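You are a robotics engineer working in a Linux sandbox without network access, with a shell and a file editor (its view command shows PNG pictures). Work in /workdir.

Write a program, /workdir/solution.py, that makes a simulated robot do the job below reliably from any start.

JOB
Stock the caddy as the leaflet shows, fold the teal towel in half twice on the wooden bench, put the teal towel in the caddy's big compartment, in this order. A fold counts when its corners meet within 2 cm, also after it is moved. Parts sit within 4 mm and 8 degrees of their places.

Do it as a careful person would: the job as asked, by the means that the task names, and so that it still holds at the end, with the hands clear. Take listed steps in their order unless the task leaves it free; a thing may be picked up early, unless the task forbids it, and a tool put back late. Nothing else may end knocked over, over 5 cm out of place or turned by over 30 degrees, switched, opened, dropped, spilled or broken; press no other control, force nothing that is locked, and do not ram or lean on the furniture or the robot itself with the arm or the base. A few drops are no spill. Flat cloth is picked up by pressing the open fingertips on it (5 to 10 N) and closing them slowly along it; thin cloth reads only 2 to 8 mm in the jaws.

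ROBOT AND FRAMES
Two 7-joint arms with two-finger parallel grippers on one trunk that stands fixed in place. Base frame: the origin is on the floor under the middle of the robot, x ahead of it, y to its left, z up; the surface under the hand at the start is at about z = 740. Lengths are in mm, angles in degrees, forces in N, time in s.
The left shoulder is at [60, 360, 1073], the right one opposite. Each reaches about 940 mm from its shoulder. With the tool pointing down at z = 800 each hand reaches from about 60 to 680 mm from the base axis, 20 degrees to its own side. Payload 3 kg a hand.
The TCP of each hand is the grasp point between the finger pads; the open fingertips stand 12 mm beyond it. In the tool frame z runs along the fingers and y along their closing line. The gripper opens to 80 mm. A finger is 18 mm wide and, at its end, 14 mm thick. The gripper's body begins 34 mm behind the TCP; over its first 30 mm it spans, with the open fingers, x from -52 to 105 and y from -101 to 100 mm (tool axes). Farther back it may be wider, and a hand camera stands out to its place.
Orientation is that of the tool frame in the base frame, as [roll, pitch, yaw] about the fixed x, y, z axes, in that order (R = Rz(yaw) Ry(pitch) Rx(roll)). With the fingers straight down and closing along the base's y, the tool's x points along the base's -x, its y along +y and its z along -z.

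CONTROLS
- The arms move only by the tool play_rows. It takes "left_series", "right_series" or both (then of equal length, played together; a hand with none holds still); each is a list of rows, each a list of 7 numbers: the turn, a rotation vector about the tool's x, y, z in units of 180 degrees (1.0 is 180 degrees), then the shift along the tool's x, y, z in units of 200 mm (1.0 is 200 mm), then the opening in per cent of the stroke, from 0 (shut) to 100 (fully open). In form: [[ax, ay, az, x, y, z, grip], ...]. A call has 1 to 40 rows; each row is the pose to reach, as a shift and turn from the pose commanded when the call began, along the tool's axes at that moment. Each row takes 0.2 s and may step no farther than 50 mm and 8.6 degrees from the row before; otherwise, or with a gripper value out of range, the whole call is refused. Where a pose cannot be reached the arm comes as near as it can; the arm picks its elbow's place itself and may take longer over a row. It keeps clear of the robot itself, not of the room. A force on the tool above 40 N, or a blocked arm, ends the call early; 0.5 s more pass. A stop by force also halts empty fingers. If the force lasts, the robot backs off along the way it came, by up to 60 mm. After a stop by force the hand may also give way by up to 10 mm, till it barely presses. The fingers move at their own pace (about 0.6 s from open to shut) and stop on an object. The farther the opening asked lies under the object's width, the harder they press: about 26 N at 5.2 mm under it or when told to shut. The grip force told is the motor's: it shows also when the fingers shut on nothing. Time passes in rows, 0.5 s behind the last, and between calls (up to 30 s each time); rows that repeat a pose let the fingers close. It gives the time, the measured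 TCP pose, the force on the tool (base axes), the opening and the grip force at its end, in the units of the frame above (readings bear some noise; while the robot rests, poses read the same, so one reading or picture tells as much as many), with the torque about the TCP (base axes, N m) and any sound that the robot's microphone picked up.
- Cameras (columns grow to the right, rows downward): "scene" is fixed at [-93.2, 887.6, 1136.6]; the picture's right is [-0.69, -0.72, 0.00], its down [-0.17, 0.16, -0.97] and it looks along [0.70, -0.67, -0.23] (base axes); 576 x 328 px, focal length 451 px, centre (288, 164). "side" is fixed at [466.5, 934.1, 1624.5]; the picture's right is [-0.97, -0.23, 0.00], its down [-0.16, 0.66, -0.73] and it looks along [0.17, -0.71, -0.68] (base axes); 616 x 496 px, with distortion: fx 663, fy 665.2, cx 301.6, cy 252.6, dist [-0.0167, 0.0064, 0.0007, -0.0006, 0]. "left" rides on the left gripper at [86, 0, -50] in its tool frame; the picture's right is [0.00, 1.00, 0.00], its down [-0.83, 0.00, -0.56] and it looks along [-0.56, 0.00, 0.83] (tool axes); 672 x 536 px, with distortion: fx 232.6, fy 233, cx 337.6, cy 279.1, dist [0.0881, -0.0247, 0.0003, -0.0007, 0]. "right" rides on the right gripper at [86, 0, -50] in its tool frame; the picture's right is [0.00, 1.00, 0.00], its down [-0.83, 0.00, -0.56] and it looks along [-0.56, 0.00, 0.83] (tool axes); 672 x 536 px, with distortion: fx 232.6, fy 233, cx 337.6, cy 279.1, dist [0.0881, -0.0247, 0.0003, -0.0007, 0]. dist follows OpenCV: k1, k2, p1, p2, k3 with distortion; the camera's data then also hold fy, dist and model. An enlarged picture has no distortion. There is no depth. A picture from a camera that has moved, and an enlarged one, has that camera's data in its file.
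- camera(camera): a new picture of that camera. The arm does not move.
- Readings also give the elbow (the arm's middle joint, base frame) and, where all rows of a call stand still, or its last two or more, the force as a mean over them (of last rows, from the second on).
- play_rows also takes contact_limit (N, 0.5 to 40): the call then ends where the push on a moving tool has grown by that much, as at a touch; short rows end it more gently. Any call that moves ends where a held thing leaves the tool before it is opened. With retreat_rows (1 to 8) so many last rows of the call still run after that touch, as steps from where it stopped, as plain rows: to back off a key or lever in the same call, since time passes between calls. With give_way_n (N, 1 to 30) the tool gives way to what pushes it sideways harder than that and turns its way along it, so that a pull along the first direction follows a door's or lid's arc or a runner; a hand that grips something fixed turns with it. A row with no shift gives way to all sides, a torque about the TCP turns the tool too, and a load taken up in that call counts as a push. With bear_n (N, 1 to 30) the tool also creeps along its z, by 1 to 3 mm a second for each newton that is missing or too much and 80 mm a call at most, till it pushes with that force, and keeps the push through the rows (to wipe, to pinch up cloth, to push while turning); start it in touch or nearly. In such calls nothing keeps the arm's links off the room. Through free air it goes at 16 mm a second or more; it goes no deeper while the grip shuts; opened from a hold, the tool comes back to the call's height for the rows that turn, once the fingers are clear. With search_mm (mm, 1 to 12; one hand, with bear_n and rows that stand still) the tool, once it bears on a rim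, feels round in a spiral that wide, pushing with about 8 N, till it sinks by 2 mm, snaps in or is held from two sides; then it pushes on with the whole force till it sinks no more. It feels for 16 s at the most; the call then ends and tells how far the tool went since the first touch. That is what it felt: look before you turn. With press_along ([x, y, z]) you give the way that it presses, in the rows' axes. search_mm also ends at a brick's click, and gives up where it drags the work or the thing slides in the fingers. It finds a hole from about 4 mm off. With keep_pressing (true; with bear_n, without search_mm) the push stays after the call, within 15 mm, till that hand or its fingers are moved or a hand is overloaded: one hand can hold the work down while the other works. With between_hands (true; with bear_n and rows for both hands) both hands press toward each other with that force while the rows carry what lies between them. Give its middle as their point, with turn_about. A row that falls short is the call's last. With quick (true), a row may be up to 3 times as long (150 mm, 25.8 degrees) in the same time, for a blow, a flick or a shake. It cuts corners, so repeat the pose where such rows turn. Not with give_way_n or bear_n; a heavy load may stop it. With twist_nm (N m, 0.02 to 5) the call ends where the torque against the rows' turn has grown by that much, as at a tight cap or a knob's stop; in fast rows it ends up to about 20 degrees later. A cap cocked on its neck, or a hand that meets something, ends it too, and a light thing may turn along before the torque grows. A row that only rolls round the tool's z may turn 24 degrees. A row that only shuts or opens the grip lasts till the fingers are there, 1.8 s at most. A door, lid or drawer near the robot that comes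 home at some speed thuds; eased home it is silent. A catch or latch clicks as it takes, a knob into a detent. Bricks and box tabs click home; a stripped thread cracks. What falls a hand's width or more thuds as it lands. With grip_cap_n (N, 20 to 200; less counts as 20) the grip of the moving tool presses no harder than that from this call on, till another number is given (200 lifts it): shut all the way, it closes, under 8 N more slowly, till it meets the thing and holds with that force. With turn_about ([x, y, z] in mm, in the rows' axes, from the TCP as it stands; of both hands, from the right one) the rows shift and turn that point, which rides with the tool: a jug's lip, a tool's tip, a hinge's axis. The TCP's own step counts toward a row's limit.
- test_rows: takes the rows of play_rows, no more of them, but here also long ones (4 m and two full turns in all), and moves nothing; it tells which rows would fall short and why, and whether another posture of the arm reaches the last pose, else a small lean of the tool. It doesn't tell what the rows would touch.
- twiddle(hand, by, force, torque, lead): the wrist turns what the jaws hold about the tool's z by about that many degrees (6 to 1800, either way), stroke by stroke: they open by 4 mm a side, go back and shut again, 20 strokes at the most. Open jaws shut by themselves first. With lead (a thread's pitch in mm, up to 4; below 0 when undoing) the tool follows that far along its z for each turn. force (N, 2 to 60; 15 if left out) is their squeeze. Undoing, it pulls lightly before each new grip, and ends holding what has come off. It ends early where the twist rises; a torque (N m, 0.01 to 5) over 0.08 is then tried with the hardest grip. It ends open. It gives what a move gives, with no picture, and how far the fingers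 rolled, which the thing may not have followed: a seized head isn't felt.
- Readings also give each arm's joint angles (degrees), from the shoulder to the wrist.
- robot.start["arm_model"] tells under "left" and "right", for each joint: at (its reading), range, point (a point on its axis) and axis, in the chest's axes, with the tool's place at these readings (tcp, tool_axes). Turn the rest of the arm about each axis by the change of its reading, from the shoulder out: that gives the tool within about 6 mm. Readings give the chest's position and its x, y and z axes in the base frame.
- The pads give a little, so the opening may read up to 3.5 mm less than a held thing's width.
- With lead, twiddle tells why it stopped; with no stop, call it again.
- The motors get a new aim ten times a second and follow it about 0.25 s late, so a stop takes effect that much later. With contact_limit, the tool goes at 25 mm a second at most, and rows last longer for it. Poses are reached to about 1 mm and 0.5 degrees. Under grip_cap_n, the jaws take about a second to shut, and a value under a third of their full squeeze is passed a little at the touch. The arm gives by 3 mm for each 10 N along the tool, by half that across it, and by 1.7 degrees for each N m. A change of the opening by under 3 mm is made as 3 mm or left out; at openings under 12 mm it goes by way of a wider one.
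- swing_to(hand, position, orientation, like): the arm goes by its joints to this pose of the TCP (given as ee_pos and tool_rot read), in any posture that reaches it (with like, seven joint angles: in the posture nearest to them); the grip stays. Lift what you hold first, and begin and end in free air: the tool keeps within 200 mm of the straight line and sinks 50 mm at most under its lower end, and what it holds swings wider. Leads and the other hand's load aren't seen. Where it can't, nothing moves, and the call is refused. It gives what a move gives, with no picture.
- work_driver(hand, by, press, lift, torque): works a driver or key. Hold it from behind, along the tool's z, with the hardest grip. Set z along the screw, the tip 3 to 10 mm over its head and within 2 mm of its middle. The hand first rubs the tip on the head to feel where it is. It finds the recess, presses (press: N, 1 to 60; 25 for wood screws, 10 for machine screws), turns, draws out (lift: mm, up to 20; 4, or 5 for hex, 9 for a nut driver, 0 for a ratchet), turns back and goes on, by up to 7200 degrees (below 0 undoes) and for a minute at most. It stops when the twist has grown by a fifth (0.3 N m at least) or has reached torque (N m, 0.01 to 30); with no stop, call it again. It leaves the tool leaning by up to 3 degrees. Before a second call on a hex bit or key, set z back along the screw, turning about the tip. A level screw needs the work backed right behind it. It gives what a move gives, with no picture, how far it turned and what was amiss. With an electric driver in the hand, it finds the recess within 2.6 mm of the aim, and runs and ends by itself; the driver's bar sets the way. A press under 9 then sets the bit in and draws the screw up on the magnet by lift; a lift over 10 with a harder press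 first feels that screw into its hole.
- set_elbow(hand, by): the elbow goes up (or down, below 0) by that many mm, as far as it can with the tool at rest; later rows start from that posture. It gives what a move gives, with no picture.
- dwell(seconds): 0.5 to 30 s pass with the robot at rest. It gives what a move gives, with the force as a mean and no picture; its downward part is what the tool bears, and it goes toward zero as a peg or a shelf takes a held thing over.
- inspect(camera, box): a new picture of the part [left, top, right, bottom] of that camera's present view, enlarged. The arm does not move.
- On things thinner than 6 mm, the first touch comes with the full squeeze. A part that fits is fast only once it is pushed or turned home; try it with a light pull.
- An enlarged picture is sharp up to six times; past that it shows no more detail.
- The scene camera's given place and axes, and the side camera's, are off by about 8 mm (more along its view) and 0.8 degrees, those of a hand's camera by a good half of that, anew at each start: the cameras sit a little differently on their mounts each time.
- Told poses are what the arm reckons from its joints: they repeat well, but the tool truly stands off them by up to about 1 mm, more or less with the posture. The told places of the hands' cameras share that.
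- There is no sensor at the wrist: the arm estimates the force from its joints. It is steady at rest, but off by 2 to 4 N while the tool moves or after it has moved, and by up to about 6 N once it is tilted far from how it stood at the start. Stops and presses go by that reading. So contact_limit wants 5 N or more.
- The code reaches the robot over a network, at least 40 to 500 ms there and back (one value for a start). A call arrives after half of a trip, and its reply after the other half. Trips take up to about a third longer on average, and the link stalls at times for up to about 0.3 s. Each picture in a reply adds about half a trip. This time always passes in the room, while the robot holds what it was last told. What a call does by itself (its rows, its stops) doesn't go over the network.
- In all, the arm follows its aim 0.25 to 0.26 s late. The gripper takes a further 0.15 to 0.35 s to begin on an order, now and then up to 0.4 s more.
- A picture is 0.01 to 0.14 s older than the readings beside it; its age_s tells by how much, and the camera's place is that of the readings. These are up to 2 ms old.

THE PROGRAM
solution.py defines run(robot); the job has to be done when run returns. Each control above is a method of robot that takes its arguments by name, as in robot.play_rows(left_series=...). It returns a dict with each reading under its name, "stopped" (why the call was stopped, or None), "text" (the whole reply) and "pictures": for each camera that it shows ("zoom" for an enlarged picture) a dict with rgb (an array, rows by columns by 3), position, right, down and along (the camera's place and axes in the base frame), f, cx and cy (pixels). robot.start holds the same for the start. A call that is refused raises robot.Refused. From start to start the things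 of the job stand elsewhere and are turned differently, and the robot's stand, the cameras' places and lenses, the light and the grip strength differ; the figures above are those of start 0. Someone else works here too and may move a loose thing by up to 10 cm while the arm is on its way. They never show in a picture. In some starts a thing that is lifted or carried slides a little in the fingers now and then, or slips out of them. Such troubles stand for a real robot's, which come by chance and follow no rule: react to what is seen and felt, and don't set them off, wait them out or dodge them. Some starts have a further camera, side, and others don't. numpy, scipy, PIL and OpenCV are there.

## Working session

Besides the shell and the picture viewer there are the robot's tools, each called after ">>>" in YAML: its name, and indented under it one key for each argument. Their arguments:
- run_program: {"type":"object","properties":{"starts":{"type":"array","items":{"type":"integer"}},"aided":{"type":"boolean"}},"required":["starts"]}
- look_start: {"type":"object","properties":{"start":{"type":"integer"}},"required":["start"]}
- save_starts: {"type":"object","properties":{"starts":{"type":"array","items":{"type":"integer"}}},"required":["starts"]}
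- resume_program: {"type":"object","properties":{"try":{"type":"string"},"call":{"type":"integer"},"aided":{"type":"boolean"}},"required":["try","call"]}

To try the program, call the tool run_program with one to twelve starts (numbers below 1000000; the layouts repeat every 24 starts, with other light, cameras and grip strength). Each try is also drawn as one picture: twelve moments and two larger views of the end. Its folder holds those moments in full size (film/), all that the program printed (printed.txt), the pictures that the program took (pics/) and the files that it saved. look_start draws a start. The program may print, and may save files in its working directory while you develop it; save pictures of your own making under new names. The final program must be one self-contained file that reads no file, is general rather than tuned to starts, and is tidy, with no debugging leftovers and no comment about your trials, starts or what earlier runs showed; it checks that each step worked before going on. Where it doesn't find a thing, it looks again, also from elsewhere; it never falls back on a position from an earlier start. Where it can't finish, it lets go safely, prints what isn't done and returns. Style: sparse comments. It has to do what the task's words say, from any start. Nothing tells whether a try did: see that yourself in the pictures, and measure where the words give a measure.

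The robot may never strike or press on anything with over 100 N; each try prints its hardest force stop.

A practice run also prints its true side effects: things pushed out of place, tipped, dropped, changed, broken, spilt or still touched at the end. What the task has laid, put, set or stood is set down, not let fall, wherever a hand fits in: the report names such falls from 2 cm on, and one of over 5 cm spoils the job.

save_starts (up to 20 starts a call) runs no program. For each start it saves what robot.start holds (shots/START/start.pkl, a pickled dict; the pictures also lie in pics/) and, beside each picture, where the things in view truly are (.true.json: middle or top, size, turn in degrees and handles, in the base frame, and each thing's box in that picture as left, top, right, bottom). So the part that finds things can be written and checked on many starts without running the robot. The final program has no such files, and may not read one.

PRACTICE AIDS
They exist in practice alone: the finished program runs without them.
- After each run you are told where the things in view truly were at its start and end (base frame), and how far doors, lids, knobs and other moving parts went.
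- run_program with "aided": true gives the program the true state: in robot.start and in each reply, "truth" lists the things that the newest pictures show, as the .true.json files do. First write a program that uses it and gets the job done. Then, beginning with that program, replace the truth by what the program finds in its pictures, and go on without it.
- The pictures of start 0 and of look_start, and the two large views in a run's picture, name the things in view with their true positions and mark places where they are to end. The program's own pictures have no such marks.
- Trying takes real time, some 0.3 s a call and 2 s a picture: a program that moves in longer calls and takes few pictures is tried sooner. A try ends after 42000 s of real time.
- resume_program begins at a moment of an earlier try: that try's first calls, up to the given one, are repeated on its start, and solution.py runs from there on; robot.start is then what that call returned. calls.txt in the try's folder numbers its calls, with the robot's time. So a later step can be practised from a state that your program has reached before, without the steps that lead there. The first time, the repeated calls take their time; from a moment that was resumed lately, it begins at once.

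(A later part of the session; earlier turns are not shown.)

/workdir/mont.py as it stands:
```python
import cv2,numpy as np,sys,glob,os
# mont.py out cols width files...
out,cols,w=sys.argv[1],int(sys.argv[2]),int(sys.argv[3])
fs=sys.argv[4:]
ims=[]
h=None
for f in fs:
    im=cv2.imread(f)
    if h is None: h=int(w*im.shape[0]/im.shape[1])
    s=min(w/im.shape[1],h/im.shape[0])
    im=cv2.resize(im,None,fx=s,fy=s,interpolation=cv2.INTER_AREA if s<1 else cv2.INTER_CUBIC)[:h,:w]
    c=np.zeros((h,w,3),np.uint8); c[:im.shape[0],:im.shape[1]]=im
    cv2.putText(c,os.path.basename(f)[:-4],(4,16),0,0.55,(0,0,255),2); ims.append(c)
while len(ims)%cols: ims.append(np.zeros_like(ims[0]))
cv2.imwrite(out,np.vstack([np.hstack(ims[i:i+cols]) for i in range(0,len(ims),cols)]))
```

>>> run_program:
  starts: [49,50,52,54,55,56,57,58,60,62,65,69]
  aided: true

```text
start 49: the program ran to its end; ended at 563 s after 322 calls; force stops 0; side effects: none; picture: runs/056_start49/film.png
truly, at the start (base frame, mm): grey caddy middle [780.0, 45.0, 762.0], turned -123.0 degrees; green brush middle [702.0, 375.0, 758.0], turned -90.0 degrees; red brush middle [702.0, 335.0, 758.0], turned -90.0 degrees; yellow brush middle [702.0, 295.0, 758.0], turned -90.0 degrees; orange bottle middle [876.0, 518.0, 801.0], turned 46.0 degrees; blue bottle middle [908.0, 301.0, 805.0], turned -90.0 degrees; purple jar middle [834.0, 299.0, 768.0], turned -90.0 degrees; pink jar middle [834.0, 371.0, 768.0], turned -90.0 degrees; teal towel middle [733.0, -300.0, 762.0], its own corners [[749.0, -280.0, 741.0], [816.0, -365.0, 744.0], [764.0, -330.0, 788.0], [599.0, -251.0, 741.0]], 29% lying open; wooden bench top [980.0, 100.0, 740.0], turned -90.0 degrees; caddy's big compartment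 top [776.0, 89.0, 744.0], turned -123.0 degrees; white drying tray middle [780.0, 335.0, 749.0], turned -90.0 degrees
truly, at the end (base frame, mm): grey caddy middle [763.0, 43.0, 762.0], turned -123.0 degrees; green brush middle [828.0, -53.0, 821.0], turned -127.0 degrees; red brush middle [877.0, 22.0, 821.0], turned -128.0 degrees; yellow brush middle [853.0, -16.0, 821.0], turned -124.0 degrees; orange bottle middle [794.0, -105.0, 805.0], turned 31.0 degrees; blue bottle middle [910.0, 75.0, 805.0], turned -161.0 degrees; purple jar middle [720.0, -57.0, 768.0], turned -92.0 degrees; pink jar middle [641.0, -6.0, 768.0], turned -139.0 degrees; teal towel middle [748.0, 70.0, 748.0], its own corners [[727.0, 165.0, 745.0], [730.0, 165.0, 749.0], [734.0, 170.0, 747.0], [736.0, 167.0, 746.0]], 28% lying open; wooden bench top [980.0, 100.0, 740.0], turned -90.0 degrees; caddy's big compartment top [758.0, 87.0, 744.0], turned -123.0 degrees; white drying tray middle [780.0, 336.0, 749.0], turned -90.0 degrees
Not done: the towel does not lie well in the big compartment (it reaches over the wall).

start 50: the program ran to its end; ended at 153 s after 67 calls; force stops 0; side effects: none; picture: runs/056_start50/film.png
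truly, at the start (base frame, mm): grey caddy middle [802.0, 132.0, 762.0], turned -92.0 degrees; green brush middle [702.0, 425.0, 758.0], turned -90.0 degrees; red brush middle [702.0, 385.0, 758.0], turned -90.0 degrees; yellow brush middle [702.0, 345.0, 758.0], turned -90.0 degrees; orange bottle middle [901.0, 475.0, 801.0], turned -121.0 degrees; blue bottle middle [908.0, 351.0, 805.0], turned -90.0 degrees; purple jar middle [834.0, 349.0, 768.0], turned -90.0 degrees; pink jar middle [834.0, 421.0, 768.0], turned -90.0 degrees; teal towel middle [701.0, -235.0, 761.0], its own corners [[719.0, -247.0, 741.0], [729.0, -325.0, 741.0], [712.0, -287.0, 778.0], [614.0, -123.0, 741.0]], 31% lying open; wooden bench top [980.0, 150.0, 740.0], turned -90.0 degrees; caddy's big compartment top [776.0, 168.0, 744.0], turned -92.0 degrees; white drying tray middle [780.0, 385.0, 749.0], turned -90.0 degrees
truly, at the end (base frame, mm): grey caddy middle [783.0, 132.0, 762.0], turned -92.0 degrees; green brush middle [919.0, -26.0, 749.0], turned -3.0 degrees; red brush middle [702.0, 384.0, 758.0], turned -90.0 degrees; yellow brush middle [702.0, 344.0, 758.0], turned -90.0 degrees; orange bottle middle [901.0, 475.0, 801.0], turned -121.0 degrees; blue bottle middle [908.0, 350.0, 805.0], turned -90.0 degrees; purple jar middle [834.0, 348.0, 768.0], turned -90.0 degrees; pink jar middle [834.0, 420.0, 768.0], turned -90.0 degrees; teal towel middle [701.0, -235.0, 761.0], its own corners [[719.0, -247.0, 741.0], [729.0, -325.0, 741.0], [712.0, -287.0, 778.0], [614.0, -123.0, 741.0]], 31% lying open; wooden bench top [980.0, 150.0, 740.0], turned -90.0 degrees; caddy's big compartment top [756.0, 168.0, 744.0], turned -92.0 degrees
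Not done: the caddy is not stocked; the towel is not folded and put away (not found: the green brush).

start 52: the program ran to its end; ended at 608 s after 325 calls; force stops 0; side effects: none; picture: runs/056_start52/film.png
truly, at the start (base frame, mm): grey caddy middle [724.0, 17.0, 762.0], turned 84.0 degrees; green brush middle [652.0, 375.0, 758.0], turned -90.0 degrees; red brush middle [652.0, 335.0, 758.0], turned -90.0 degrees; yellow brush middle [652.0, 295.0, 758.0], turned -90.0 degrees; orange bottle middle [858.0, 369.0, 805.0], turned -90.0 degrees; blue bottle middle [840.0, 314.0, 805.0], turned 94.0 degrees; purple jar middle [784.0, 299.0, 768.0], turned -90.0 degrees; pink jar middle [784.0, 371.0, 768.0], turned -90.0 degrees; teal towel middle [694.0, -329.0, 760.0], its own corners [[721.0, -332.0, 741.0], [739.0, -429.0, 741.0], [687.0, -382.0, 781.0], [625.0, -211.0, 741.0]], 31% lying open; wooden bench top [930.0, 100.0, 740.0], turned -90.0 degrees; caddy's big compartment top [749.0, -21.0, 744.0], turned 84.0 degrees; white drying tray middle [730.0, 335.0, 749.0], turned -90.0 degrees; caddy leaflet middle [1053.0, 152.0, 873.0], turned -98.0 degrees
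truly, at the end (base frame, mm): grey caddy middle [725.0, 17.0, 762.0], turned 84.0 degrees; green brush middle [623.0, 72.0, 821.0], turned -144.0 degrees; red brush middle [615.0, -17.0, 821.0], turned 128.0 degrees; yellow brush middle [618.0, 28.0, 821.0], turned -148.0 degrees; orange bottle middle [631.0, 135.0, 805.0], turned -114.0 degrees; blue bottle middle [608.0, -78.0, 805.0], turned 98.0 degrees; purple jar middle [717.0, 127.0, 768.0], turned -167.0 degrees; pink jar middle [813.0, 116.0, 768.0], turned -145.0 degrees; teal towel middle [748.0, -5.0, 751.0], its own corners [[809.0, -77.0, 750.0], [807.0, -78.0, 748.0], [825.0, -77.0, 746.0], [833.0, -43.0, 745.0]], 27% lying open; wooden bench top [930.0, 100.0, 740.0], turned -90.0 degrees; caddy's big compartment top [750.0, -21.0, 744.0], turned 84.0 degrees; white drying tray middle [732.0, 336.0, 749.0], turned -90.0 degrees; caddy leaflet middle [1053.0, 152.0, 873.0], turned -98.0 degrees
Done: the caddy is stocked, and the towel lies folded in its big compartment.

start 54: the program ran to its end; ended at 526 s after 273 calls; force stops 0; side effects: none; picture: runs/056_start54/film.png
truly, at the start (base frame, mm): grey caddy middle [701.0, 141.0, 762.0], turned -90.0 degrees; green brush middle [652.0, 425.0, 758.0], turned -90.0 degrees; red brush middle [652.0, 385.0, 758.0], turned -90.0 degrees; yellow brush middle [652.0, 345.0, 758.0], turned -90.0 degrees; orange bottle middle [827.0, 550.0, 801.0], turned 118.0 degrees; blue bottle middle [858.0, 351.0, 805.0], turned -90.0 degrees; purple jar middle [784.0, 349.0, 768.0], turned -90.0 degrees; pink jar middle [784.0, 421.0, 768.0], turned -90.0 degrees; teal towel middle [737.0, -292.0, 761.0], its own corners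 [[758.0, -289.0, 741.0], [810.0, -361.0, 741.0], [767.0, -322.0, 794.0], [628.0, -207.0, 741.0]], 30% lying open; wooden bench top [930.0, 150.0, 740.0], turned -90.0 degrees; caddy's big compartment top [673.0, 176.0, 744.0], turned -90.0 degrees
truly, at the end (base frame, mm): grey caddy middle [700.0, 141.0, 762.0], turned -90.0 degrees; green brush middle [807.0, 96.0, 821.0], turned -132.0 degrees; red brush middle [807.0, 186.0, 821.0], turned -121.0 degrees; yellow brush middle [808.0, 141.0, 821.0], turned -141.0 degrees; orange bottle middle [807.0, 32.0, 805.0], turned 58.0 degrees; blue bottle middle [807.0, 250.0, 805.0], turned -116.0 degrees; purple jar middle [720.0, 33.0, 768.0], turned -62.0 degrees; pink jar middle [623.0, 34.0, 768.0], turned -125.0 degrees; teal towel middle [670.0, 167.0, 748.0], its own corners [[597.0, 231.0, 745.0], [596.0, 232.0, 750.0], [598.0, 239.0, 749.0], [604.0, 236.0, 746.0]], 26% lying open; wooden bench top [930.0, 150.0, 740.0], turned -90.0 degrees; caddy's big compartment top [672.0, 176.0, 744.0], turned -90.0 degrees; white drying tray middle [730.0, 385.0, 749.0], turned -90.0 degrees; caddy leaflet middle [1066.0, 165.0, 873.0], turned -87.0 degrees
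Done: the caddy is stocked, and the towel lies folded in its big compartment.

start 55: the program ran to its end; ended at 694 s after 425 calls; force stops 0; side effects: none; picture: runs/056_start55/film.png
truly, at the start (base frame, mm): grey caddy middle [733.0, 38.0, 762.0], turned 27.0 degrees; green brush middle [652.0, 375.0, 758.0], turned -90.0 degrees; red brush middle [652.0, 335.0, 758.0], turned -90.0 degrees; yellow brush middle [652.0, 295.0, 758.0], turned -90.0 degrees; orange bottle middle [858.0, 369.0, 805.0], turned -90.0 degrees; blue bottle middle [843.0, 291.0, 805.0], turned 85.0 degrees; purple jar middle [784.0, 299.0, 768.0], turned -90.0 degrees; pink jar middle [784.0, 371.0, 768.0], turned -90.0 degrees; teal towel middle [748.0, -288.0, 762.0], its own corners [[769.0, -292.0, 741.0], [812.0, -361.0, 741.0], [767.0, -331.0, 794.0], [670.0, -170.0, 741.0]], 31% lying open; wooden bench top [930.0, 100.0, 740.0], turned -90.0 degrees; caddy's big compartment top [714.0, -3.0, 744.0], turned 27.0 degrees; white drying tray middle [730.0, 335.0, 749.0], turned -90.0 degrees
truly, at the end (base frame, mm): grey caddy middle [713.0, 38.0, 762.0], turned 26.0 degrees; green brush middle [706.0, 154.0, 821.0], turned 179.0 degrees; red brush middle [625.0, 114.0, 821.0], turned -144.0 degrees; yellow brush middle [666.0, 134.0, 821.0], turned -147.0 degrees; orange bottle middle [763.0, 182.0, 805.0], turned -171.0 degrees; blue bottle middle [569.0, 86.0, 805.0], turned 10.0 degrees; purple jar middle [800.0, 104.0, 768.0], turned -140.0 degrees; pink jar middle [843.0, 19.0, 768.0], turned -132.0 degrees; teal towel middle [684.0, -7.0, 748.0], its own corners [[710.0, 86.0, 753.0], [716.0, 87.0, 752.0], [713.0, 86.0, 746.0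], [710.0, 84.0, 745.0]], 27% lying open; wooden bench top [930.0, 100.0, 740.0], turned -90.0 degrees; caddy's big compartment top [694.0, -3.0, 744.0], turned 26.0 degrees; white drying tray middle [730.0, 334.0, 749.0], turned -90.0 degrees; caddy leaflet middle [1044.0, 25.0, 873.0], turned -89.0 degrees
Done: the caddy is stocked, and the towel lies folded in its big compartment.

start 56: the program ran to its end; ended at 568 s after 261 calls; force stops 0; side effects: none; picture: runs/056_start56/film.png
truly, at the start (base frame, mm): grey caddy middle [713.0, 70.0, 762.0], turned -76.0 degrees; green brush middle [652.0, 375.0, 758.0], turned -90.0 degrees; red brush middle [652.0, 335.0, 758.0], turned -90.0 degrees; yellow brush middle [652.0, 295.0, 758.0], turned -90.0 degrees; orange bottle middle [824.0, 456.0, 801.0], turned 86.0 degrees; blue bottle middle [858.0, 301.0, 805.0], turned -90.0 degrees; purple jar middle [784.0, 299.0, 768.0], turned -90.0 degrees; pink jar middle [784.0, 371.0, 768.0], turned -90.0 degrees; teal towel middle [660.0, -402.0, 759.0], its own corners [[673.0, -369.0, 741.0], [749.0, -450.0, 741.0], [686.0, -431.0, 788.0], [526.0, -356.0, 741.0]], 29% lying open; wooden bench top [930.0, 100.0, 740.0], turned -90.0 degrees; caddy's big compartment top [677.0, 97.0, 744.0], turned -76.0 degrees; white drying tray middle [730.0, 335.0, 749.0], turned -90.0 degrees
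truly, at the end (base frame, mm): grey caddy middle [713.0, 71.0, 762.0], turned -76.0 degrees; green brush middle [828.0, 55.0, 821.0], turned -121.0 degrees; red brush middle [804.0, 142.0, 821.0], turned -89.0 degrees; yellow brush middle [815.0, 97.0, 821.0], turned -127.0 degrees; orange bottle middle [844.0, -8.0, 805.0], turned 162.0 degrees; blue bottle middle [790.0, 203.0, 805.0], turned -96.0 degrees; purple jar middle [759.0, -28.0, 768.0], turned -43.0 degrees; pink jar middle [666.0, -53.0, 768.0], turned -107.0 degrees; teal towel middle [675.0, 107.0, 748.0], its own corners [[761.0, 63.0, 745.0], [762.0, 62.0, 752.0], [760.0, 55.0, 751.0], [756.0, 55.0, 745.0]], 27% lying open; wooden bench top [930.0, 100.0, 740.0], turned -90.0 degrees; caddy's big compartment top [677.0, 98.0, 744.0], turned -76.0 degrees; white drying tray middle [731.0, 334.0, 749.0], turned -90.0 degrees; caddy leaflet middle [1075.0, 37.0, 873.0], turned -80.0 degrees
Done: the caddy is stocked, and the towel lies folded in its big compartment.

start 57: the program ran to its end; ended at 527 s after 301 calls; force stops 0; side effects: none; picture: runs/056_start57/film.png
truly, at the start (base frame, mm): grey caddy middle [795.0, 102.0, 762.0], turned -110.0 degrees; green brush middle [702.0, 425.0, 758.0], turned -90.0 degrees; red brush middle [702.0, 385.0, 758.0], turned -90.0 degrees; yellow brush middle [702.0, 345.0, 758.0], turned -90.0 degrees; orange bottle middle [916.0, 526.0, 801.0], turned 66.0 degrees; blue bottle middle [908.0, 351.0, 805.0], turned -90.0 degrees; purple jar middle [834.0, 349.0, 768.0], turned -90.0 degrees; pink jar middle [834.0, 421.0, 768.0], turned -90.0 degrees; teal towel middle [754.0, -280.0, 761.0], its own corners [[775.0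, -280.0, 741.0], [816.0, -344.0, 756.0], [765.0, -334.0, 781.0], [689.0, -170.0, 741.0]], 28% lying open; wooden bench top [980.0, 150.0, 740.0], turned -90.0 degrees; caddy's big compartment top [780.0, 144.0, 744.0], turned -110.0 degrees; white drying tray middle [780.0, 385.0, 749.0], turned -90.0 degrees
truly, at the end (base frame, mm): grey caddy middle [760.0, 102.0, 762.0], turned -109.0 degrees; green brush middle [846.0, 25.0, 821.0], turned -152.0 degrees; red brush middle [876.0, 110.0, 821.0], turned -134.0 degrees; yellow brush middle [861.0, 67.0, 821.0], turned -104.0 degrees; orange bottle middle [825.0, -35.0, 805.0], turned 55.0 degrees; blue bottle middle [896.0, 170.0, 805.0], turned -122.0 degrees; purple jar middle [743.0, -6.0, 768.0], turned -99.0 degrees; pink jar middle [652.0, 26.0, 768.0], turned -154.0 degrees; teal towel middle [740.0, 128.0, 748.0], its own corners [[696.0, 213.0, 745.0], [694.0, 214.0, 751.0], [699.0, 219.0, 750.0], [700.0, 217.0, 746.0]], 27% lying open; wooden bench top [980.0, 150.0, 740.0], turned -90.0 degrees; caddy's big compartment top [745.0, 145.0, 744.0], turned -109.0 degrees; white drying tray middle [780.0, 385.0, 749.0], turned -90.0 degrees; caddy leaflet middle [1120.0, 107.0, 873.0], turned -79.0 degrees
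Done: the caddy is stocked, and the towel lies folded in its big compartment.

start 58: the program ran to its end; ended at 673 s after 324 calls; force stops 0; side effects: none; picture: runs/056_start58/film.png
truly, at the start (base frame, mm): grey caddy middle [720.0, 27.0, 762.0], turned -13.0 degrees; green brush middle [652.0, 325.0, 758.0], turned -90.0 degrees; red brush middle [652.0, 285.0, 758.0], turned -90.0 degrees; yellow brush middle [652.0, 245.0, 758.0], turned -90.0 degrees; orange bottle middle [878.0, 401.0, 801.0], turned -143.0 degrees; blue bottle middle [841.0, 241.0, 805.0], turned -167.0 degrees; purple jar middle [784.0, 249.0, 768.0], turned -90.0 degrees; pink jar middle [784.0, 321.0, 768.0], turned -90.0 degrees; teal towel middle [743.0, -430.0, 759.0], its own corners [[762.0, -428.0, 741.0], [805.0, -503.0, 741.0], [770.0, -460.0, 794.0], [636.0, -333.0, 741.0]], 30% lying open; wooden bench top [930.0, 50.0, 740.0], turned -90.0 degrees; caddy's big compartment top [679.0, 7.0, 744.0], turned -13.0 degrees
truly, at the end (base frame, mm): grey caddy middle [703.0, 27.0, 762.0], turned -14.0 degrees; green brush middle [772.0, 121.0, 821.0], turned -146.0 degrees; red brush middle [684.0, 142.0, 821.0], turned -149.0 degrees; yellow brush middle [728.0, 131.0, 821.0], turned -145.0 degrees; orange bottle middle [835.0, 106.0, 805.0], turned -111.0 degrees; blue bottle middle [623.0, 156.0, 805.0], turned 102.0 degrees; purple jar middle [814.0, 21.0, 768.0], turned 30.0 degrees; pink jar middle [791.0, -72.0, 768.0], turned -19.0 degrees; teal towel middle [652.0, 16.0, 748.0], its own corners [[736.0, 66.0, 751.0], [741.0, 62.0, 751.0], [740.0, 63.0, 746.0], [732.0, 68.0, 745.0]], 28% lying open; wooden bench top [930.0,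 50.0, 740.0], turned -90.0 degrees; caddy's big compartment top [662.0, 8.0, 744.0], turned -14.0 degrees; white drying tray middle [730.0, 284.0, 749.0], turned -90.0 degrees; caddy leaflet middle [1029.0, 60.0, 873.0], turned -92.0 degrees
Done: the caddy is stocked, and the towel lies folded in its big compartment.

start 60: the program ran to its end; ended at 558 s after 283 calls; force stops 0; side effects: none; picture: runs/056_start60/film.png
truly, at the start (base frame, mm): grey caddy middle [728.0, 109.0, 762.0], turned -178.0 degrees; green brush middle [652.0, 425.0, 758.0], turned -90.0 degrees; red brush middle [652.0, 385.0, 758.0], turned -90.0 degrees; yellow brush middle [652.0, 345.0, 758.0], turned -90.0 degrees; orange bottle middle [881.0, 508.0, 801.0], turned 46.0 degrees; blue bottle middle [858.0, 351.0, 805.0], turned -90.0 degrees; purple jar middle [784.0, 349.0, 768.0], turned -90.0 degrees; pink jar middle [784.0, 421.0, 768.0], turned -90.0 degrees; teal towel middle [719.0, -330.0, 763.0], its own corners [[733.0, -319.0, 741.0], [799.0, -386.0, 741.0], [743.0, -368.0, 787.0], [608.0, -233.0, 741.0]], 31% lying open; wooden bench top [930.0, 150.0, 740.0], turned -90.0 degrees; caddy's big compartment top [762.0, 138.0, 744.0], turned -178.0 degrees; white drying tray middle [730.0, 385.0, 749.0], turned -90.0 degrees
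truly, at the end (base frame, mm): grey caddy middle [706.0, 110.0, 762.0], turned -177.0 degrees; green brush middle [666.0, 2.0, 821.0], turned -174.0 degrees; red brush middle [755.0, 5.0, 821.0], turned 171.0 degrees; yellow brush middle [711.0, 4.0, 821.0], turned -173.0 degrees; orange bottle middle [603.0, -1.0, 805.0], turned -7.0 degrees; blue bottle middle [819.0, 7.0, 805.0], turned -82.0 degrees; purple jar middle [598.0, 85.0, 768.0], turned -80.0 degrees; pink jar middle [594.0, 180.0, 768.0], turned -50.0 degrees; teal towel middle [727.0, 140.0, 748.0], its own corners [[785.0, 218.0, 745.0], [787.0, 217.0, 750.0], [792.0, 217.0, 749.0], [788.0, 212.0, 747.0]], 27% lying open; wooden bench top [930.0, 150.0, 740.0], turned -90.0 degrees; caddy's big compartment top [740.0, 139.0, 744.0], turned -177.0 degrees; white drying tray middle [730.0, 384.0, 749.0], turned -90.0 degrees; caddy leaflet middle [1033.0, 139.0, 873.0], turned -97.0 degrees
Done: the caddy is stocked, and the towel lies folded in its big compartment.

start 62: the program ran to its end; ended at 583 s after 326 calls; force stops 0; side effects: none; picture: runs/056_start62/film.png
truly, at the start (base frame, mm): grey caddy middle [720.0, 17.0, 762.0], turned -79.0 degrees; green brush middle [652.0, 325.0, 758.0], turned -90.0 degrees; red brush middle [652.0, 285.0, 758.0], turned -90.0 degrees; yellow brush middle [652.0, 245.0, 758.0], turned -90.0 degrees; orange bottle middle [887.0, 391.0, 801.0], turned 49.0 degrees; blue bottle middle [858.0, 251.0, 805.0], turned -90.0 degrees; purple jar middle [784.0, 249.0, 768.0], turned -90.0 degrees; pink jar middle [784.0, 321.0, 768.0], turned -90.0 degrees; teal towel middle [745.0, -402.0, 759.0], its own corners [[763.0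, -409.0, 741.0], [775.0, -502.0, 741.0], [735.0, -453.0, 781.0], [688.0, -274.0, 741.0]], 31% lying open; wooden bench top [930.0, 50.0, 740.0], turned -90.0 degrees; caddy's big compartment top [686.0, 46.0, 744.0], turned -79.0 degrees; white drying tray middle [730.0, 285.0, 749.0], turned -90.0 degrees
truly, at the end (base frame, mm): grey caddy middle [720.0, 17.0, 762.0], turned -79.0 degrees; green brush middle [834.0, -7.0, 821.0], turned -129.0 degrees; red brush middle [816.0, 82.0, 821.0], turned -93.0 degrees; yellow brush middle [825.0, 38.0, 821.0], turned -131.0 degrees; orange bottle middle [847.0, -68.0, 805.0], turned -53.0 degrees; blue bottle middle [804.0, 144.0, 805.0], turned -102.0 degrees; purple jar middle [760.0, -84.0, 768.0], turned -68.0 degrees; pink jar middle [667.0, -103.0, 768.0], turned -123.0 degrees; teal towel middle [685.0, 53.0, 748.0], its own corners [[765.0, -7.0, 747.0], [762.0, -3.0, 745.0], [768.0, 0.0, 750.0], [765.0, -7.0, 748.0]], 28% lying open; wooden bench top [930.0, 50.0, 740.0], turned -90.0 degrees; caddy's big compartment top [686.0, 46.0, 744.0], turned -79.0 degrees; white drying tray middle [730.0, 284.0, 749.0], turned -90.0 degrees; caddy leaflet middle [1061.0, -1.0, 873.0], turned -81.0 degrees
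Done: the caddy is stocked, and the towel lies folded in its big compartment.

start 65: the program ran to its end; ended at 482 s after 258 calls; force stops 0; side effects: none; picture: runs/056_start65/film.png
truly, at the start (base frame, mm): grey caddy middle [741.0, -44.0, 762.0], turned -121.0 degrees; green brush middle [652.0, 275.0, 758.0], turned -90.0 degrees; red brush middle [652.0, 235.0, 758.0], turned -90.0 degrees; yellow brush middle [652.0, 195.0, 758.0], turned -90.0 degrees; orange bottle middle [864.0, 347.0, 801.0], turned -133.0 degrees; blue bottle middle [858.0, 201.0, 805.0], turned -90.0 degrees; purple jar middle [784.0, 199.0, 768.0], turned -90.0 degrees; pink jar middle [784.0, 271.0, 768.0], turned -90.0 degrees; teal towel middle [769.0, -411.0, 761.0], its own corners [[787.0, -421.0, 741.0], [771.0, -494.0, 742.0], [802.0, -441.0, 789.0], [709.0, -292.0, 741.0]], 26% lying open; wooden bench top [930.0, 0.0, 740.0], turned -90.0 degrees; caddy's big compartment top [736.0, 1.0, 744.0], turned -121.0 degrees
truly, at the end (base frame, mm): grey caddy middle [722.0, -43.0, 762.0], turned -120.0 degrees; green brush middle [792.0, -136.0, 821.0], turned -145.0 degrees; red brush middle [837.0, -58.0, 821.0], turned -145.0 degrees; yellow brush middle [814.0, -97.0, 821.0], turned -130.0 degrees; orange bottle middle [761.0, -190.0, 805.0], turned -81.0 degrees; blue bottle middle [869.0, -3.0, 805.0], turned -60.0 degrees; purple jar middle [684.0, -146.0, 768.0], turned -72.0 degrees; pink jar middle [601.0, -97.0, 768.0], turned -139.0 degrees; teal towel middle [769.0, -411.0, 761.0], its own corners [[787.0, -421.0, 741.0], [771.0, -494.0, 742.0], [802.0, -441.0, 789.0], [709.0, -292.0, 741.0]], 26% lying open; wooden bench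 top [930.0, 0.0, 740.0], turned -90.0 degrees; caddy's big compartment top [716.0, 2.0, 744.0], turned -120.0 degrees; white drying tray middle [730.0, 235.0, 749.0], turned -90.0 degrees; caddy leaflet middle [1056.0, 29.0, 873.0], turned -87.0 degrees
Not done: the caddy is not stocked; the towel is not folded and put away (the pink jar is not in its socket).

start 69: the program ran to its end; ended at 363 s after 190 calls; force stops 0; side effects: none; picture: runs/056_start69/film.png
truly, at the start (base frame, mm): grey caddy middle [729.0, -1.0, 762.0], turned -165.0 degrees; green brush middle [652.0, 325.0, 758.0], turned -90.0 degrees; red brush middle [652.0, 285.0, 758.0], turned -90.0 degrees; yellow brush middle [652.0, 245.0, 758.0], turned -90.0 degrees; orange bottle middle [902.0, 416.0, 801.0], turned 96.0 degrees; blue bottle middle [858.0, 251.0, 805.0], turned -90.0 degrees; purple jar middle [784.0, 249.0, 768.0], turned -90.0 degrees; pink jar middle [784.0, 321.0, 768.0], turned -90.0 degrees; teal towel middle [712.0, -405.0, 761.0], its own corners [[725.0, -366.0, 741.0], [786.0, -460.0, 741.0], [722.0, -458.0, 788.0], [601.0, -316.0, 741.0]], 31% lying open; wooden bench top [930.0, 50.0, 740.0], turned -90.0 degrees; caddy's big compartment top [756.0, 36.0, 744.0], turned -165.0 degrees; white drying tray middle [730.0, 285.0, 749.0], turned -90.0 degrees
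truly, at the end (base frame, mm): grey caddy middle [711.0, 1.0, 762.0], turned -164.0 degrees; green brush middle [697.0, -115.0, 821.0], turned -179.0 degrees; red brush middle [784.0, -89.0, 821.0], turned -149.0 degrees; yellow brush middle [740.0, -102.0, 821.0], turned -151.0 degrees; orange bottle middle [637.0, -131.0, 805.0], turned 52.0 degrees; blue bottle middle [845.0, -74.0, 805.0], turned -120.0 degrees; purple jar middle [613.0, -48.0, 768.0], turned -129.0 degrees; pink jar middle [784.0, 321.0, 768.0], turned -90.0 degrees; teal towel middle [712.0, -405.0, 761.0], its own corners [[725.0, -366.0, 741.0], [786.0, -460.0, 741.0], [722.0, -458.0, 788.0], [601.0, -316.0, 741.0]], 31% lying open; wooden bench top [930.0, 50.0, 740.0], turned -90.0 degrees; caddy's big compartment top [737.0, 37.0, 744.0], turned -164.0 degrees
Not done: the caddy is not stocked; the towel is not folded and put away (not found: the purple jar).
```

```bash
cd /workdir && cp -r src src_056; for s in 50 65 69; do echo == $s; done; sed -n '14,60p' runs/056_start50/log.txt | cut -c1-180
```

```text
== 50
== 65
== 69
 34  81.1 caddy votes 5.7
 36  81.1 transfer left green 7.9 refused 0 grasp [-0.2,-28] place [-45.5,62] 10.0
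 38  86.0 lower [630,424,748] 24.2
 38  86.0 before grasp [625,424,758] [0.2,-0.2,0] clarity 25.5 like 10.0
 41  92.1 holds 12.1 [0.3,-0,-0.8]
 43  92.1 hover [-45.5,61.9] early 10.0 merit 8.7
 44  99.2 stopped stopped in row 26 (left hand): the held thing left the tool; the commanded pose is now the measured one
 45 100.0 stopped stopped in row 1 (left hand): the held thing left the tool; the commanded pose is now the measured one
 47 104.4 swing left [-30,-26,-1,148,-0,58,-30] None
 49 108.1 caddy votes 5.8
 52 113.8 spotted purple 28.4
 52 113.8 spotted blue 29.9
 52 113.8 spotted green 0
 52 113.8 spotted yellow 34.2
 52 113.8 spotted pink 20.7
 52 113.8 spotted red 32.2
 52 113.8 spotted orange 29.4
 55 120.5 spotted purple 30.4
 55 120.5 spotted blue 26.5
 55 120.5 spotted green 0
 55 120.5 spotted yellow 27.5
 55 120.5 spotted pink 26.1
 55 120.5 spotted red 28.8
 55 120.5 spotted orange 28.8
 58 128.5 spotted purple 28.0
 58 128.5 spotted blue 29.9
 58 128.5 spotted green 0
 58 128.5 spotted yellow 32.5
 58 128.5 spotted pink 29.6
 58 128.5 spotted red 30.3
 58 128.5 spotted orange 28.9
 61 136.4 spotted purple 27.0
 61 136.4 spotted blue 30.7
 61 136.4 spotted green 0
 61 136.4 spotted yellow 30.8
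 61 136.4 spotted pink 25.5
 61 136.4 spotted red 31.9
 61 136.4 spotted orange 28.6
 64 144.1 spotted purple 27.6
 64 144.1 spotted blue 15.3
 64 144.1 spotted green 0
 64 144.1 spotted yellow 32.4
 64 144.1 spotted pink 19.4
 64 144.1 spotted red 32.5
 64 144.1 spotted orange 30.0
 67 152.5 spotted purple 24.4
 67 152.5 spotted blue 0
```

```bash
cd /workdir && grep -h "in place?" runs/056_start*/log.txt | grep "pink\|purple" | cut -c1-100; echo; grep -n "in place?" runs/056_start6[59]/log.txt | cut -c1-120; tail -5 runs/056_start49/log.txt | cut -c1-200; grep -h "in compartment" runs/056_start*/log.txt
```

```text
160 285.4 in place? purple [0.6,1.1,0] 19.2 9.8
179 315.0 in place? pink [1.2,0,0] 19.4 7.3
141 256.9 in place? pink [1.6,-0.2,0] 19.5 9.3
160 287.7 in place? purple [0.7,0.5,0] 17.9 10.0
138 262.0 in place? purple [1,-0.1,0] 17.0 9.6
157 295.0 in place? pink [1.5,-0.6,0] 18.7 9.5
267 400.8 in place? pink [-0.2,0.9,0] 18.8 3.9
287 435.0 in place? purple [-0.1,-0.4,0] 18.5 10.0
141 285.8 in place? purple [0.1,0.8,0] 17.0 10.0
160 321.0 in place? pink [0.4,-0.8,0] 18.2 8.3
154 272.2 in place? purple [0.2,0.2,0] 19.1 10.0
173 305.4 in place? pink [0.9,-0.9,0] 19.9 8.0
167 339.9 in place? pink [1.3,0.1,0] 18.0 9.8
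213 416.7 in place? purple [0.9,0.2,0] 18.7 9.6
148 290.8 in place? purple [-1.1,-0.2,0] 18.7 9.6
175 333.6 in place? pink [-0.5,-0.9,0] 19.1 9.8
163 265.4 in place? purple [0.1,0.6,0] 18.0 10.0
197 314.9 in place? pink [1,0.4,0] 18.9 10.0
163 299.4 in place? purple [0.2,-0.7,0] 17.6 10.0

runs/056_start65/log.txt:27: 53 114.4 in place? green [0.5,-0.4,0] 25.2 4.0
runs/056_start65/log.txt:41: 72 148.1 in place? red [0,0,0] 21.1 6.2
runs/056_start65/log.txt:55: 91 181.2 in place? yellow [0.4,-0.6,0] 20.8 6.9
runs/056_start65/log.txt:78:125 240.1 in place? orange [1.4,0,0] 15.2 4.0
runs/056_start65/log.txt:91:144 270.3 in place? blue [-0.6,0.4,0] 15.8 4.0
runs/056_start65/log.txt:104:163 299.4 in place? purple [0.2,-0.7,0] 17.6 10.0
runs/056_start69/log.txt:34: 56 118.8 in place? red [0.8,0.5,0] 21.3 8.3
runs/056_start69/log.txt:48: 75 151.8 in place? yellow [-0.2,0.1,0] 20.4 5.8
runs/056_start69/log.txt:62: 94 186.3 in place? green [0.7,-0.3,0] 20.6 6.1
runs/056_start69/log.txt:83:133 256.7 in place? blue [0.5,-0.8,0] 13.2 0.3
runs/056_start69/log.txt:84:135 260.4 in place? blue [0.7,0.5,0] 16.4 4.0
runs/056_start69/log.txt:97:155 298.1 in place? orange [1.4,0.2,0] 15.1 7.0
314 547.0 over caddy [1.1,7] 24.6 4.0
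317 555.2   TRUTH left [[156,686,745],[162,688,749],[164,691,747],[166,687,746]] top 816.0 open 0.19
322 562.6   TRUTH left [[157,686,745],[160,686,749],[164,691,747],[166,688,746]] top 760.0 open 0.28
322 562.6 in compartment [-49,-69.8] [118,89] [156,165] 27.7
322 562.6 GAPS [4,5,7,7,9,9]
322 562.6 in compartment [-49,-69.8] [118,89] [156,165] 27.7
324 607.0 in compartment [-68.7,-80.6] [109,83] [158,154] 25.0
273 525.8 in compartment [-64,-76] [90,77.9] [150,153] 25.3
425 693.3 in compartment [-92.3,-83.4] [65.5,73.4] [153,153] 26.3
260 566.4 in compartment [-91.3,-78.8] [63.2,73.3] [150,153] 25.6
300 526.3 in compartment [-57.1,-70.7] [97.8,86.1] [152,154] 25.6
323 670.8 in compartment [-94.2,-77.5] [64,78.1] [155,151] 26.2
283 557.4 in compartment [-61.1,-78.8] [92.6,78.8] [151,151] 25.4
326 582.6 in compartment [-89.7,-83.2] [66.4,76.8] [153,153] 26.2
```

```bash
cd /workdir && sed -n '105,135p' runs/056_start65/log.txt | cut -c1-170; echo ==69; sed -n '98,122p' runs/056_start69/log.txt | cut -c1-170
```

```text
163 299.4 STOCKED purple [61.9,52.3,-38.6,63.7,30,78.4,-12.8]
165 299.4 transfer left pink 14.0 refused 0 grasp [-61,0] place [-112,0] 0.0
167 305.3 before grasp [784,271,744] [0.2,0.7,0] clarity 17.4 like 7.7
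170 311.0 holds 42.5 [0.1,0.1,0.3]
172 311.0 hover [-112,-0] early 0.0 merit 14.0
174 317.1 follow [-0,0,0] swing 0.0 clar 31.5
174 317.1   TRUE tilt 0 err prior [-0,1.1,-0.1] fit [-0,1.1,-0.1] 0.1
174 317.1 caddy [0.3,0.4] 0.0 aim [0.1,0,0.7] 45.6 miss [-0.2,0.8,-27.5]
176 320.5 stopped stopped in row 1 (left hand): the held thing left the tool; the commanded pose is now the measured one
176 320.5 sunk -9.1 of 17.0 [1.5,2.6,1.5] [60,50,-24.5,86.6,24.9,48.8,-85.6]
179 326.0 caddy votes 5.8
182 332.1 spotted pink 17.2
185 336.1 spotted pink 16.9
188 340.9 spotted pink 22.9
191 348.8 transfer right pink 14.0 refused 0 grasp [84.3,0] place [61.9,0] 0.0
193 354.4 caddy votes 5.8
196 359.9 spotted pink 16.5
199 363.7 spotted pink 16.1
202 368.7 spotted pink 22.6
205 376.5 transfer right pink 14.0 refused 0 grasp [84.3,0] place [61.9,0] 0.0
207 382.1 caddy votes 5.8
210 387.5 spotted pink 15.9
213 391.3 spotted pink 16.7
216 396.0 spotted pink 22.9
219 404.4 transfer right pink 14.0 refused 0 grasp [84.4,0] place [61.9,0] 0.0
221 410.7 caddy votes 5.6
224 416.9 spotted pink 17.1
227 420.7 spotted pink 15.2
230 426.9 spotted pink 22.8
233 434.4 transfer right pink 14.0 refused 0 grasp [84.4,0] place [61.9,0] 0.0
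235 439.9 caddy votes 5.7
==69
155 298.1 STOCKED orange [62.3,50.7,-37,63.8,27,83.8,-11.8]
157 298.1 transfer left purple 10.5 refused 0 grasp [-44.7,0] place [-90.3,0] 10.0
159 304.5 before grasp [785,251,744] [1.5,1.8,0] clarity 19.4 like 9.2
162 309.7 holds 42.7 [-0.1,-0.8,0.5]
164 309.7 hover [-81.3,-0.2] early 10.0 merit 11.0
165 316.0 stopped stopped in row 21 (left hand): the held thing left the tool; the commanded pose is now the measured one
172 331.9 caddy votes 5.6
175 337.6 spotted pink 22.6
175 337.6 spotted purple 0
178 343.3 spotted pink 27.8
178 343.3 spotted purple 0
181 348.4 spotted pink 27.2
181 348.4 spotted purple 0
184 353.4 spotted pink 29.5
184 353.4 spotted purple 0
187 357.7 spotted pink 20.1
187 357.7 spotted purple 21.6
190 363.1 spotted pink 19.4
190 363.1 spotted purple 0
190 363.1 GAPS [79,103,112,134,192,234]
```

```bash
cd /workdir && echo ==52; sed -n '/FOLD1/,$p' runs/056_start52/log.txt | cut -c1-190; ls runs/056_start52/pics | tail -8; ls runs/056_start49/pics | tail -4
```

```text
==52
273 496.2 FOLD1
275 500.5   TRUTH right [[11,28,743],[7,316,744],[-13,316,741],[12,26,741]] top 759.0 open 0.52
275 500.5 box [68,173] 3.5 [152,298] 95.5 way [56.2,-45.7]
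280 505.8   TRUTH right [[11,28,743],[7,316,744],[-13,316,741],[12,26,741]] top 759.0 open 0.52
280 505.8 drag 10.0 [3.5,0] [[68,173,4],[116,127,0]] z 753.0 True
284 510.5   TRUTH right [[45,-10,740],[55,278,744],[35,280,742],[45,-10,738]] top 759.0 open 0.52
284 510.5 box [111,131] 1.0 [151,299] 96.2 way [6.8,-3.8]
286 513.0   TRUTH right [[45,-10,740],[55,278,744],[35,280,742],[45,-10,738]] top 759.0 open 0.52
286 513.0 as before right 445 99.8
288 518.8 held [2.7] [1,1.8,5]
293 529.3 FOLD2
295 531.0   TRUTH right [[45,270,746],[57,280,744],[37,282,742],[45,264,747]] top 775.0 open 0.27
295 531.0 ways left [7.1,6.8,6.7,4.8,4.8]
295 531.0 ways right [8.1,6.1,4.2,2.2,2.1]
295 531.0 box [110,206] -0.6 [152,150] 97.4 way [4,-154]
300 542.9   TRUTH right [[45,270,746],[57,280,744],[36,282,742],[44,264,747]] top 774.0 open 0.27
300 542.9 drag 9.0 [89.4,0] [[110,206,89],[115,52,90]] z 754.8 True
304 550.5   TRUTH right [[48,114,744],[60,126,744],[40,126,742],[48,108,746]] top 770.0 open 0.27
304 550.5 box [115,50] 0.0 [152,154] 96.3 way [0,1]
306 553.3   TRUTH right [[48,114,744],[60,126,744],[40,126,742],[48,108,746]] top 770.0 open 0.27
306 553.3 caddy votes 4.0
306 553.3 ways right [8.1,6.1,4.2,2.7,2.2]
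307 553.3 stow right -18 8.1 [748,22,797] -180.0 0.3 0.1
309 561.8   TRUTH right [[48,114,744],[60,126,744],[40,126,742],[48,108,746]] top 770.0 open 0.27
309 561.8 as before right 274 99.3
311 568.1 held [3.4] [1.6,3.5,12.5]
315 581.6   TRUTH right [[270,324,952],[269,332,948],[272,354,940],[290,334,985]] top 1103.0 open 0.11
315 581.6 over caddy [1.3,-1.2] 21.1 3.2
318 590.2   TRUTH right [[291,446,750],[289,444,748],[307,444,746],[314,480,745]] top 819.0 open 0.2
324 607.0   TRUTH left [[291,444,750],[289,444,748],[307,444,746],[315,478,745]] top 780.0 open 0.27
324 607.0 in compartment [-68.7,-80.6] [109,83] [158,154] 25.0
325 608.0 GAPS [3,16,18,35,42,44]
352_right.json
352_right.png
358_right.json
358_right.png
362_right.json
362_right.png
368_left.json
368_left.png
360_left.json
360_left.png
365_left.json
365_left.png
```

```bash
cd /workdir && python3 mont.py pics/a.jpg 3 660 runs/056_start52/pics/{352_right,358_right,362_right,368_left}.png runs/056_start49/pics/{360_left,365_left}.png; grep -h "stow \|GAPS" runs/056_start*/log.txt | grep -v "GAPS \[[0-9][0-9],[0-9][0-9]"; sed -n '/SPREAD/,/FOLD1/p' runs/056_start52/log.txt | cut -c1-170
```

```text
307 520.7 stow left 15 8.2 [731,55,797] 180.0 0.3 0.1
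322 562.6 GAPS [4,5,7,7,9,9]
307 553.3 stow right -18 8.1 [748,22,797] -180.0 0.3 0.1
325 608.0 GAPS [3,16,18,35,42,44]
258 477.4 stow left 0 10.8 [672,129,780] -180.0 0.3 0.1
273 525.8 GAPS [5,7,7,9,9,10]
410 650.4 stow left 0 11.8 [650,-25,779] 0.0 0.7 0.3
425 693.3 GAPS [4,6,7,8,8,10]
243 502.7 stow right -18 10.9 [660,145,781] -0.0 0.3 0.3
261 568.2 GAPS [7,7,7,9,10,12]
285 482.9 stow left 0 10.8 [730,100,780] -180.0 0.3 0.1
301 527.3 GAPS [5,6,6,7,8,8]
305 611.4 stow right -18 10.9 [613,15,781] 0.0 0.5 0.3
324 672.4 GAPS [5,6,7,7,9,12]
268 513.3 stow left 0 10.8 [692,136,780] -180.0 0.5 0.1
283 557.4 GAPS [5,5,6,7,7,8]
309 525.0 stow right -18 10.9 [673,94,781] 0.0 0.3 0.3
326 582.6 GAPS [1,5,6,8,8,8]
254 456.4 SPREAD
256 460.2 swing right [-50,-20,28,143,48,53,34] None
257 464.3 swing left [107,38,-65,103,68,34,93] None
259 465.8   TRUTH left [[-13,34,730],[-15,326,731],[279,328,741],[273,42,741]] top 747.0 open 0.98
259 465.8 as before left 563 100.0
260 465.8   TRUTH right [[-13,34,730],[-15,326,731],[279,328,741],[273,42,741]] top 747.0 open 0.98
260 465.8 as before right 477 100.0
262 471.8 held [1.8,2.1] [1,1,1.6] [1.4,1.4,8.7]
266 480.8   TRUTH left [[135,36,871],[137,322,862],[-11,318,742],[14,26,742]] top 871.0 open 0.6
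267 480.8   TRUTH right [[134,36,871],[137,322,862],[-11,318,742],[14,26,742]] top 871.0 open 0.6
267 480.8 hem [[7,317],[9,26]]
267 480.8 ends [31,295] [35.6,48]
273 496.2 swing left [-29,-26,-1,148,-0,58,-30] None
273 496.2 FOLD1
```

View /workdir/pics/a.jpg

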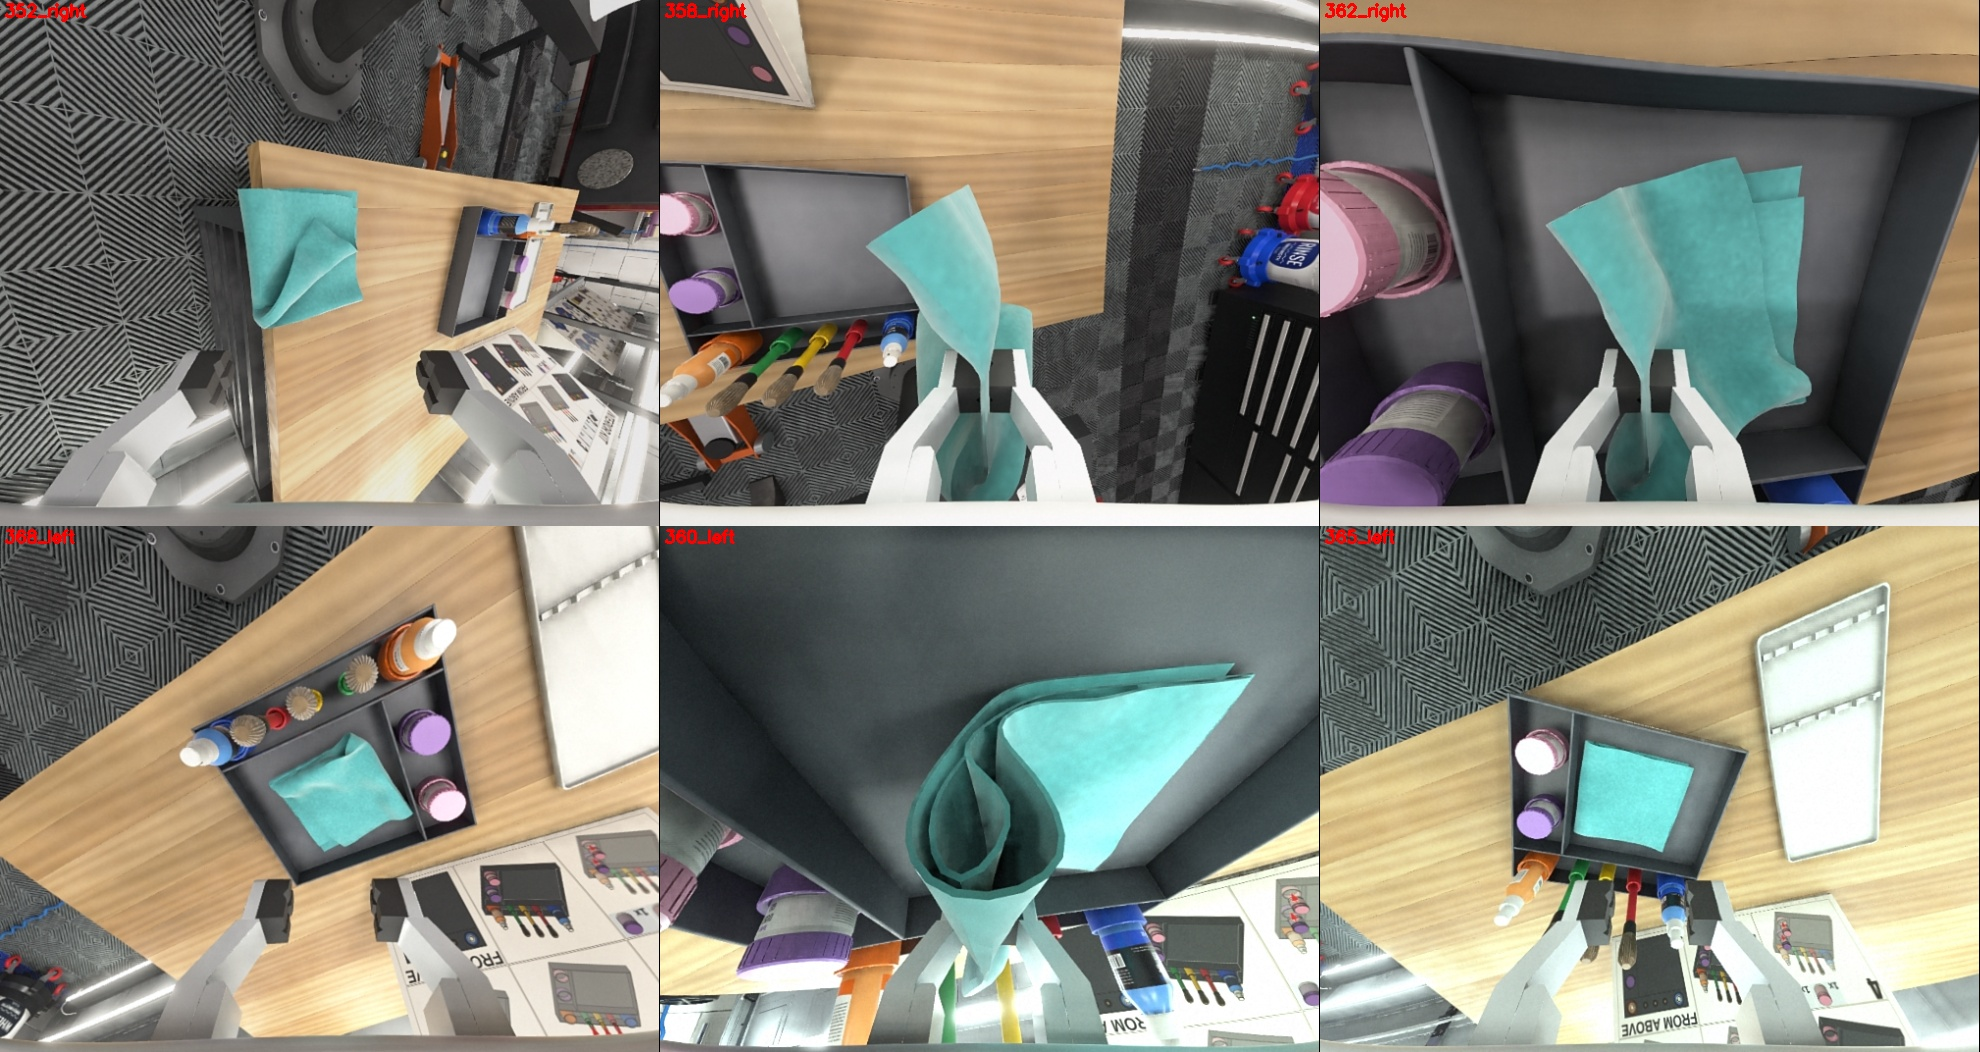

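```bash
cd /workdir && ls runs/056_start52/pics/*.png | tail -17 | xargs -n1 basename | tr '\n' ' '; python3 mont.py pics/a.jpg 3 660 $(ls runs/056_start52/pics/*.png | tail -17 | head -9); grep -h "hem \[" -B1 runs/056_start*/log.txt | cut -c1-130
```

```text
293_right.png 298_left.png 299_right.png 306_left.png 307_right.png 316_right.png 321_right.png 325_right.png 327_right.png 337_right.png 342_right.png 346_right.png 348_right.png 352_right.png 358_right.png 362_right.png 368_left.png 241 432.0   TRUTH right [[5,330,741],[11,35,747],[131,39,872],[132,324,870]] top 872.0 open 0.58
241 432.0 hem [[7,332],[10,34]]
--
267 480.8   TRUTH right [[134,36,871],[137,322,862],[-11,318,742],[14,26,742]] top 871.0 open 0.6
267 480.8 hem [[7,317],[9,26]]
--
200 379.8   TRUTH right [[18,318,748],[13,26,743],[133,22,871],[132,306,873]] top 873.0 open 0.58
200 379.8 hem [[19,319],[13,26]]
--
349 552.4   TRUTH right [[13,34,741],[130,42,873],[132,325,870],[15,327,741]] top 873.0 open 0.58
349 552.4 hem [[15,327],[14,35]]
--
203 413.3   TRUTH right [[10,317,741],[19,23,742],[132,28,872],[131,313,871]] top 872.0 open 0.58
203 413.3 hem [[12,316],[19,22]]
--
225 394.3   TRUTH right [[22,332,741],[21,35,741],[133,36,872],[131,323,875]] top 875.0 open 0.55
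225 394.3 hem [[24,333],[19,38]]
--
265 526.7   TRUTH right [[23,30,741],[133,37,874],[131,323,875],[25,320,741]] top 875.0 open 0.55
265 526.7 hem [[27,320],[24,31]]
--
218 416.9   TRUTH right [[16,327,741],[21,32,742],[131,37,875],[134,321,869]] top 875.0 open 0.58
218 416.9 hem [[15,325],[23,30]]
--
269 451.5   TRUTH right [[131,324,873],[12,330,744],[6,34,741],[133,39,871]] top 873.0 open 0.59
269 451.5 hem [[12,330],[7,34]]
```

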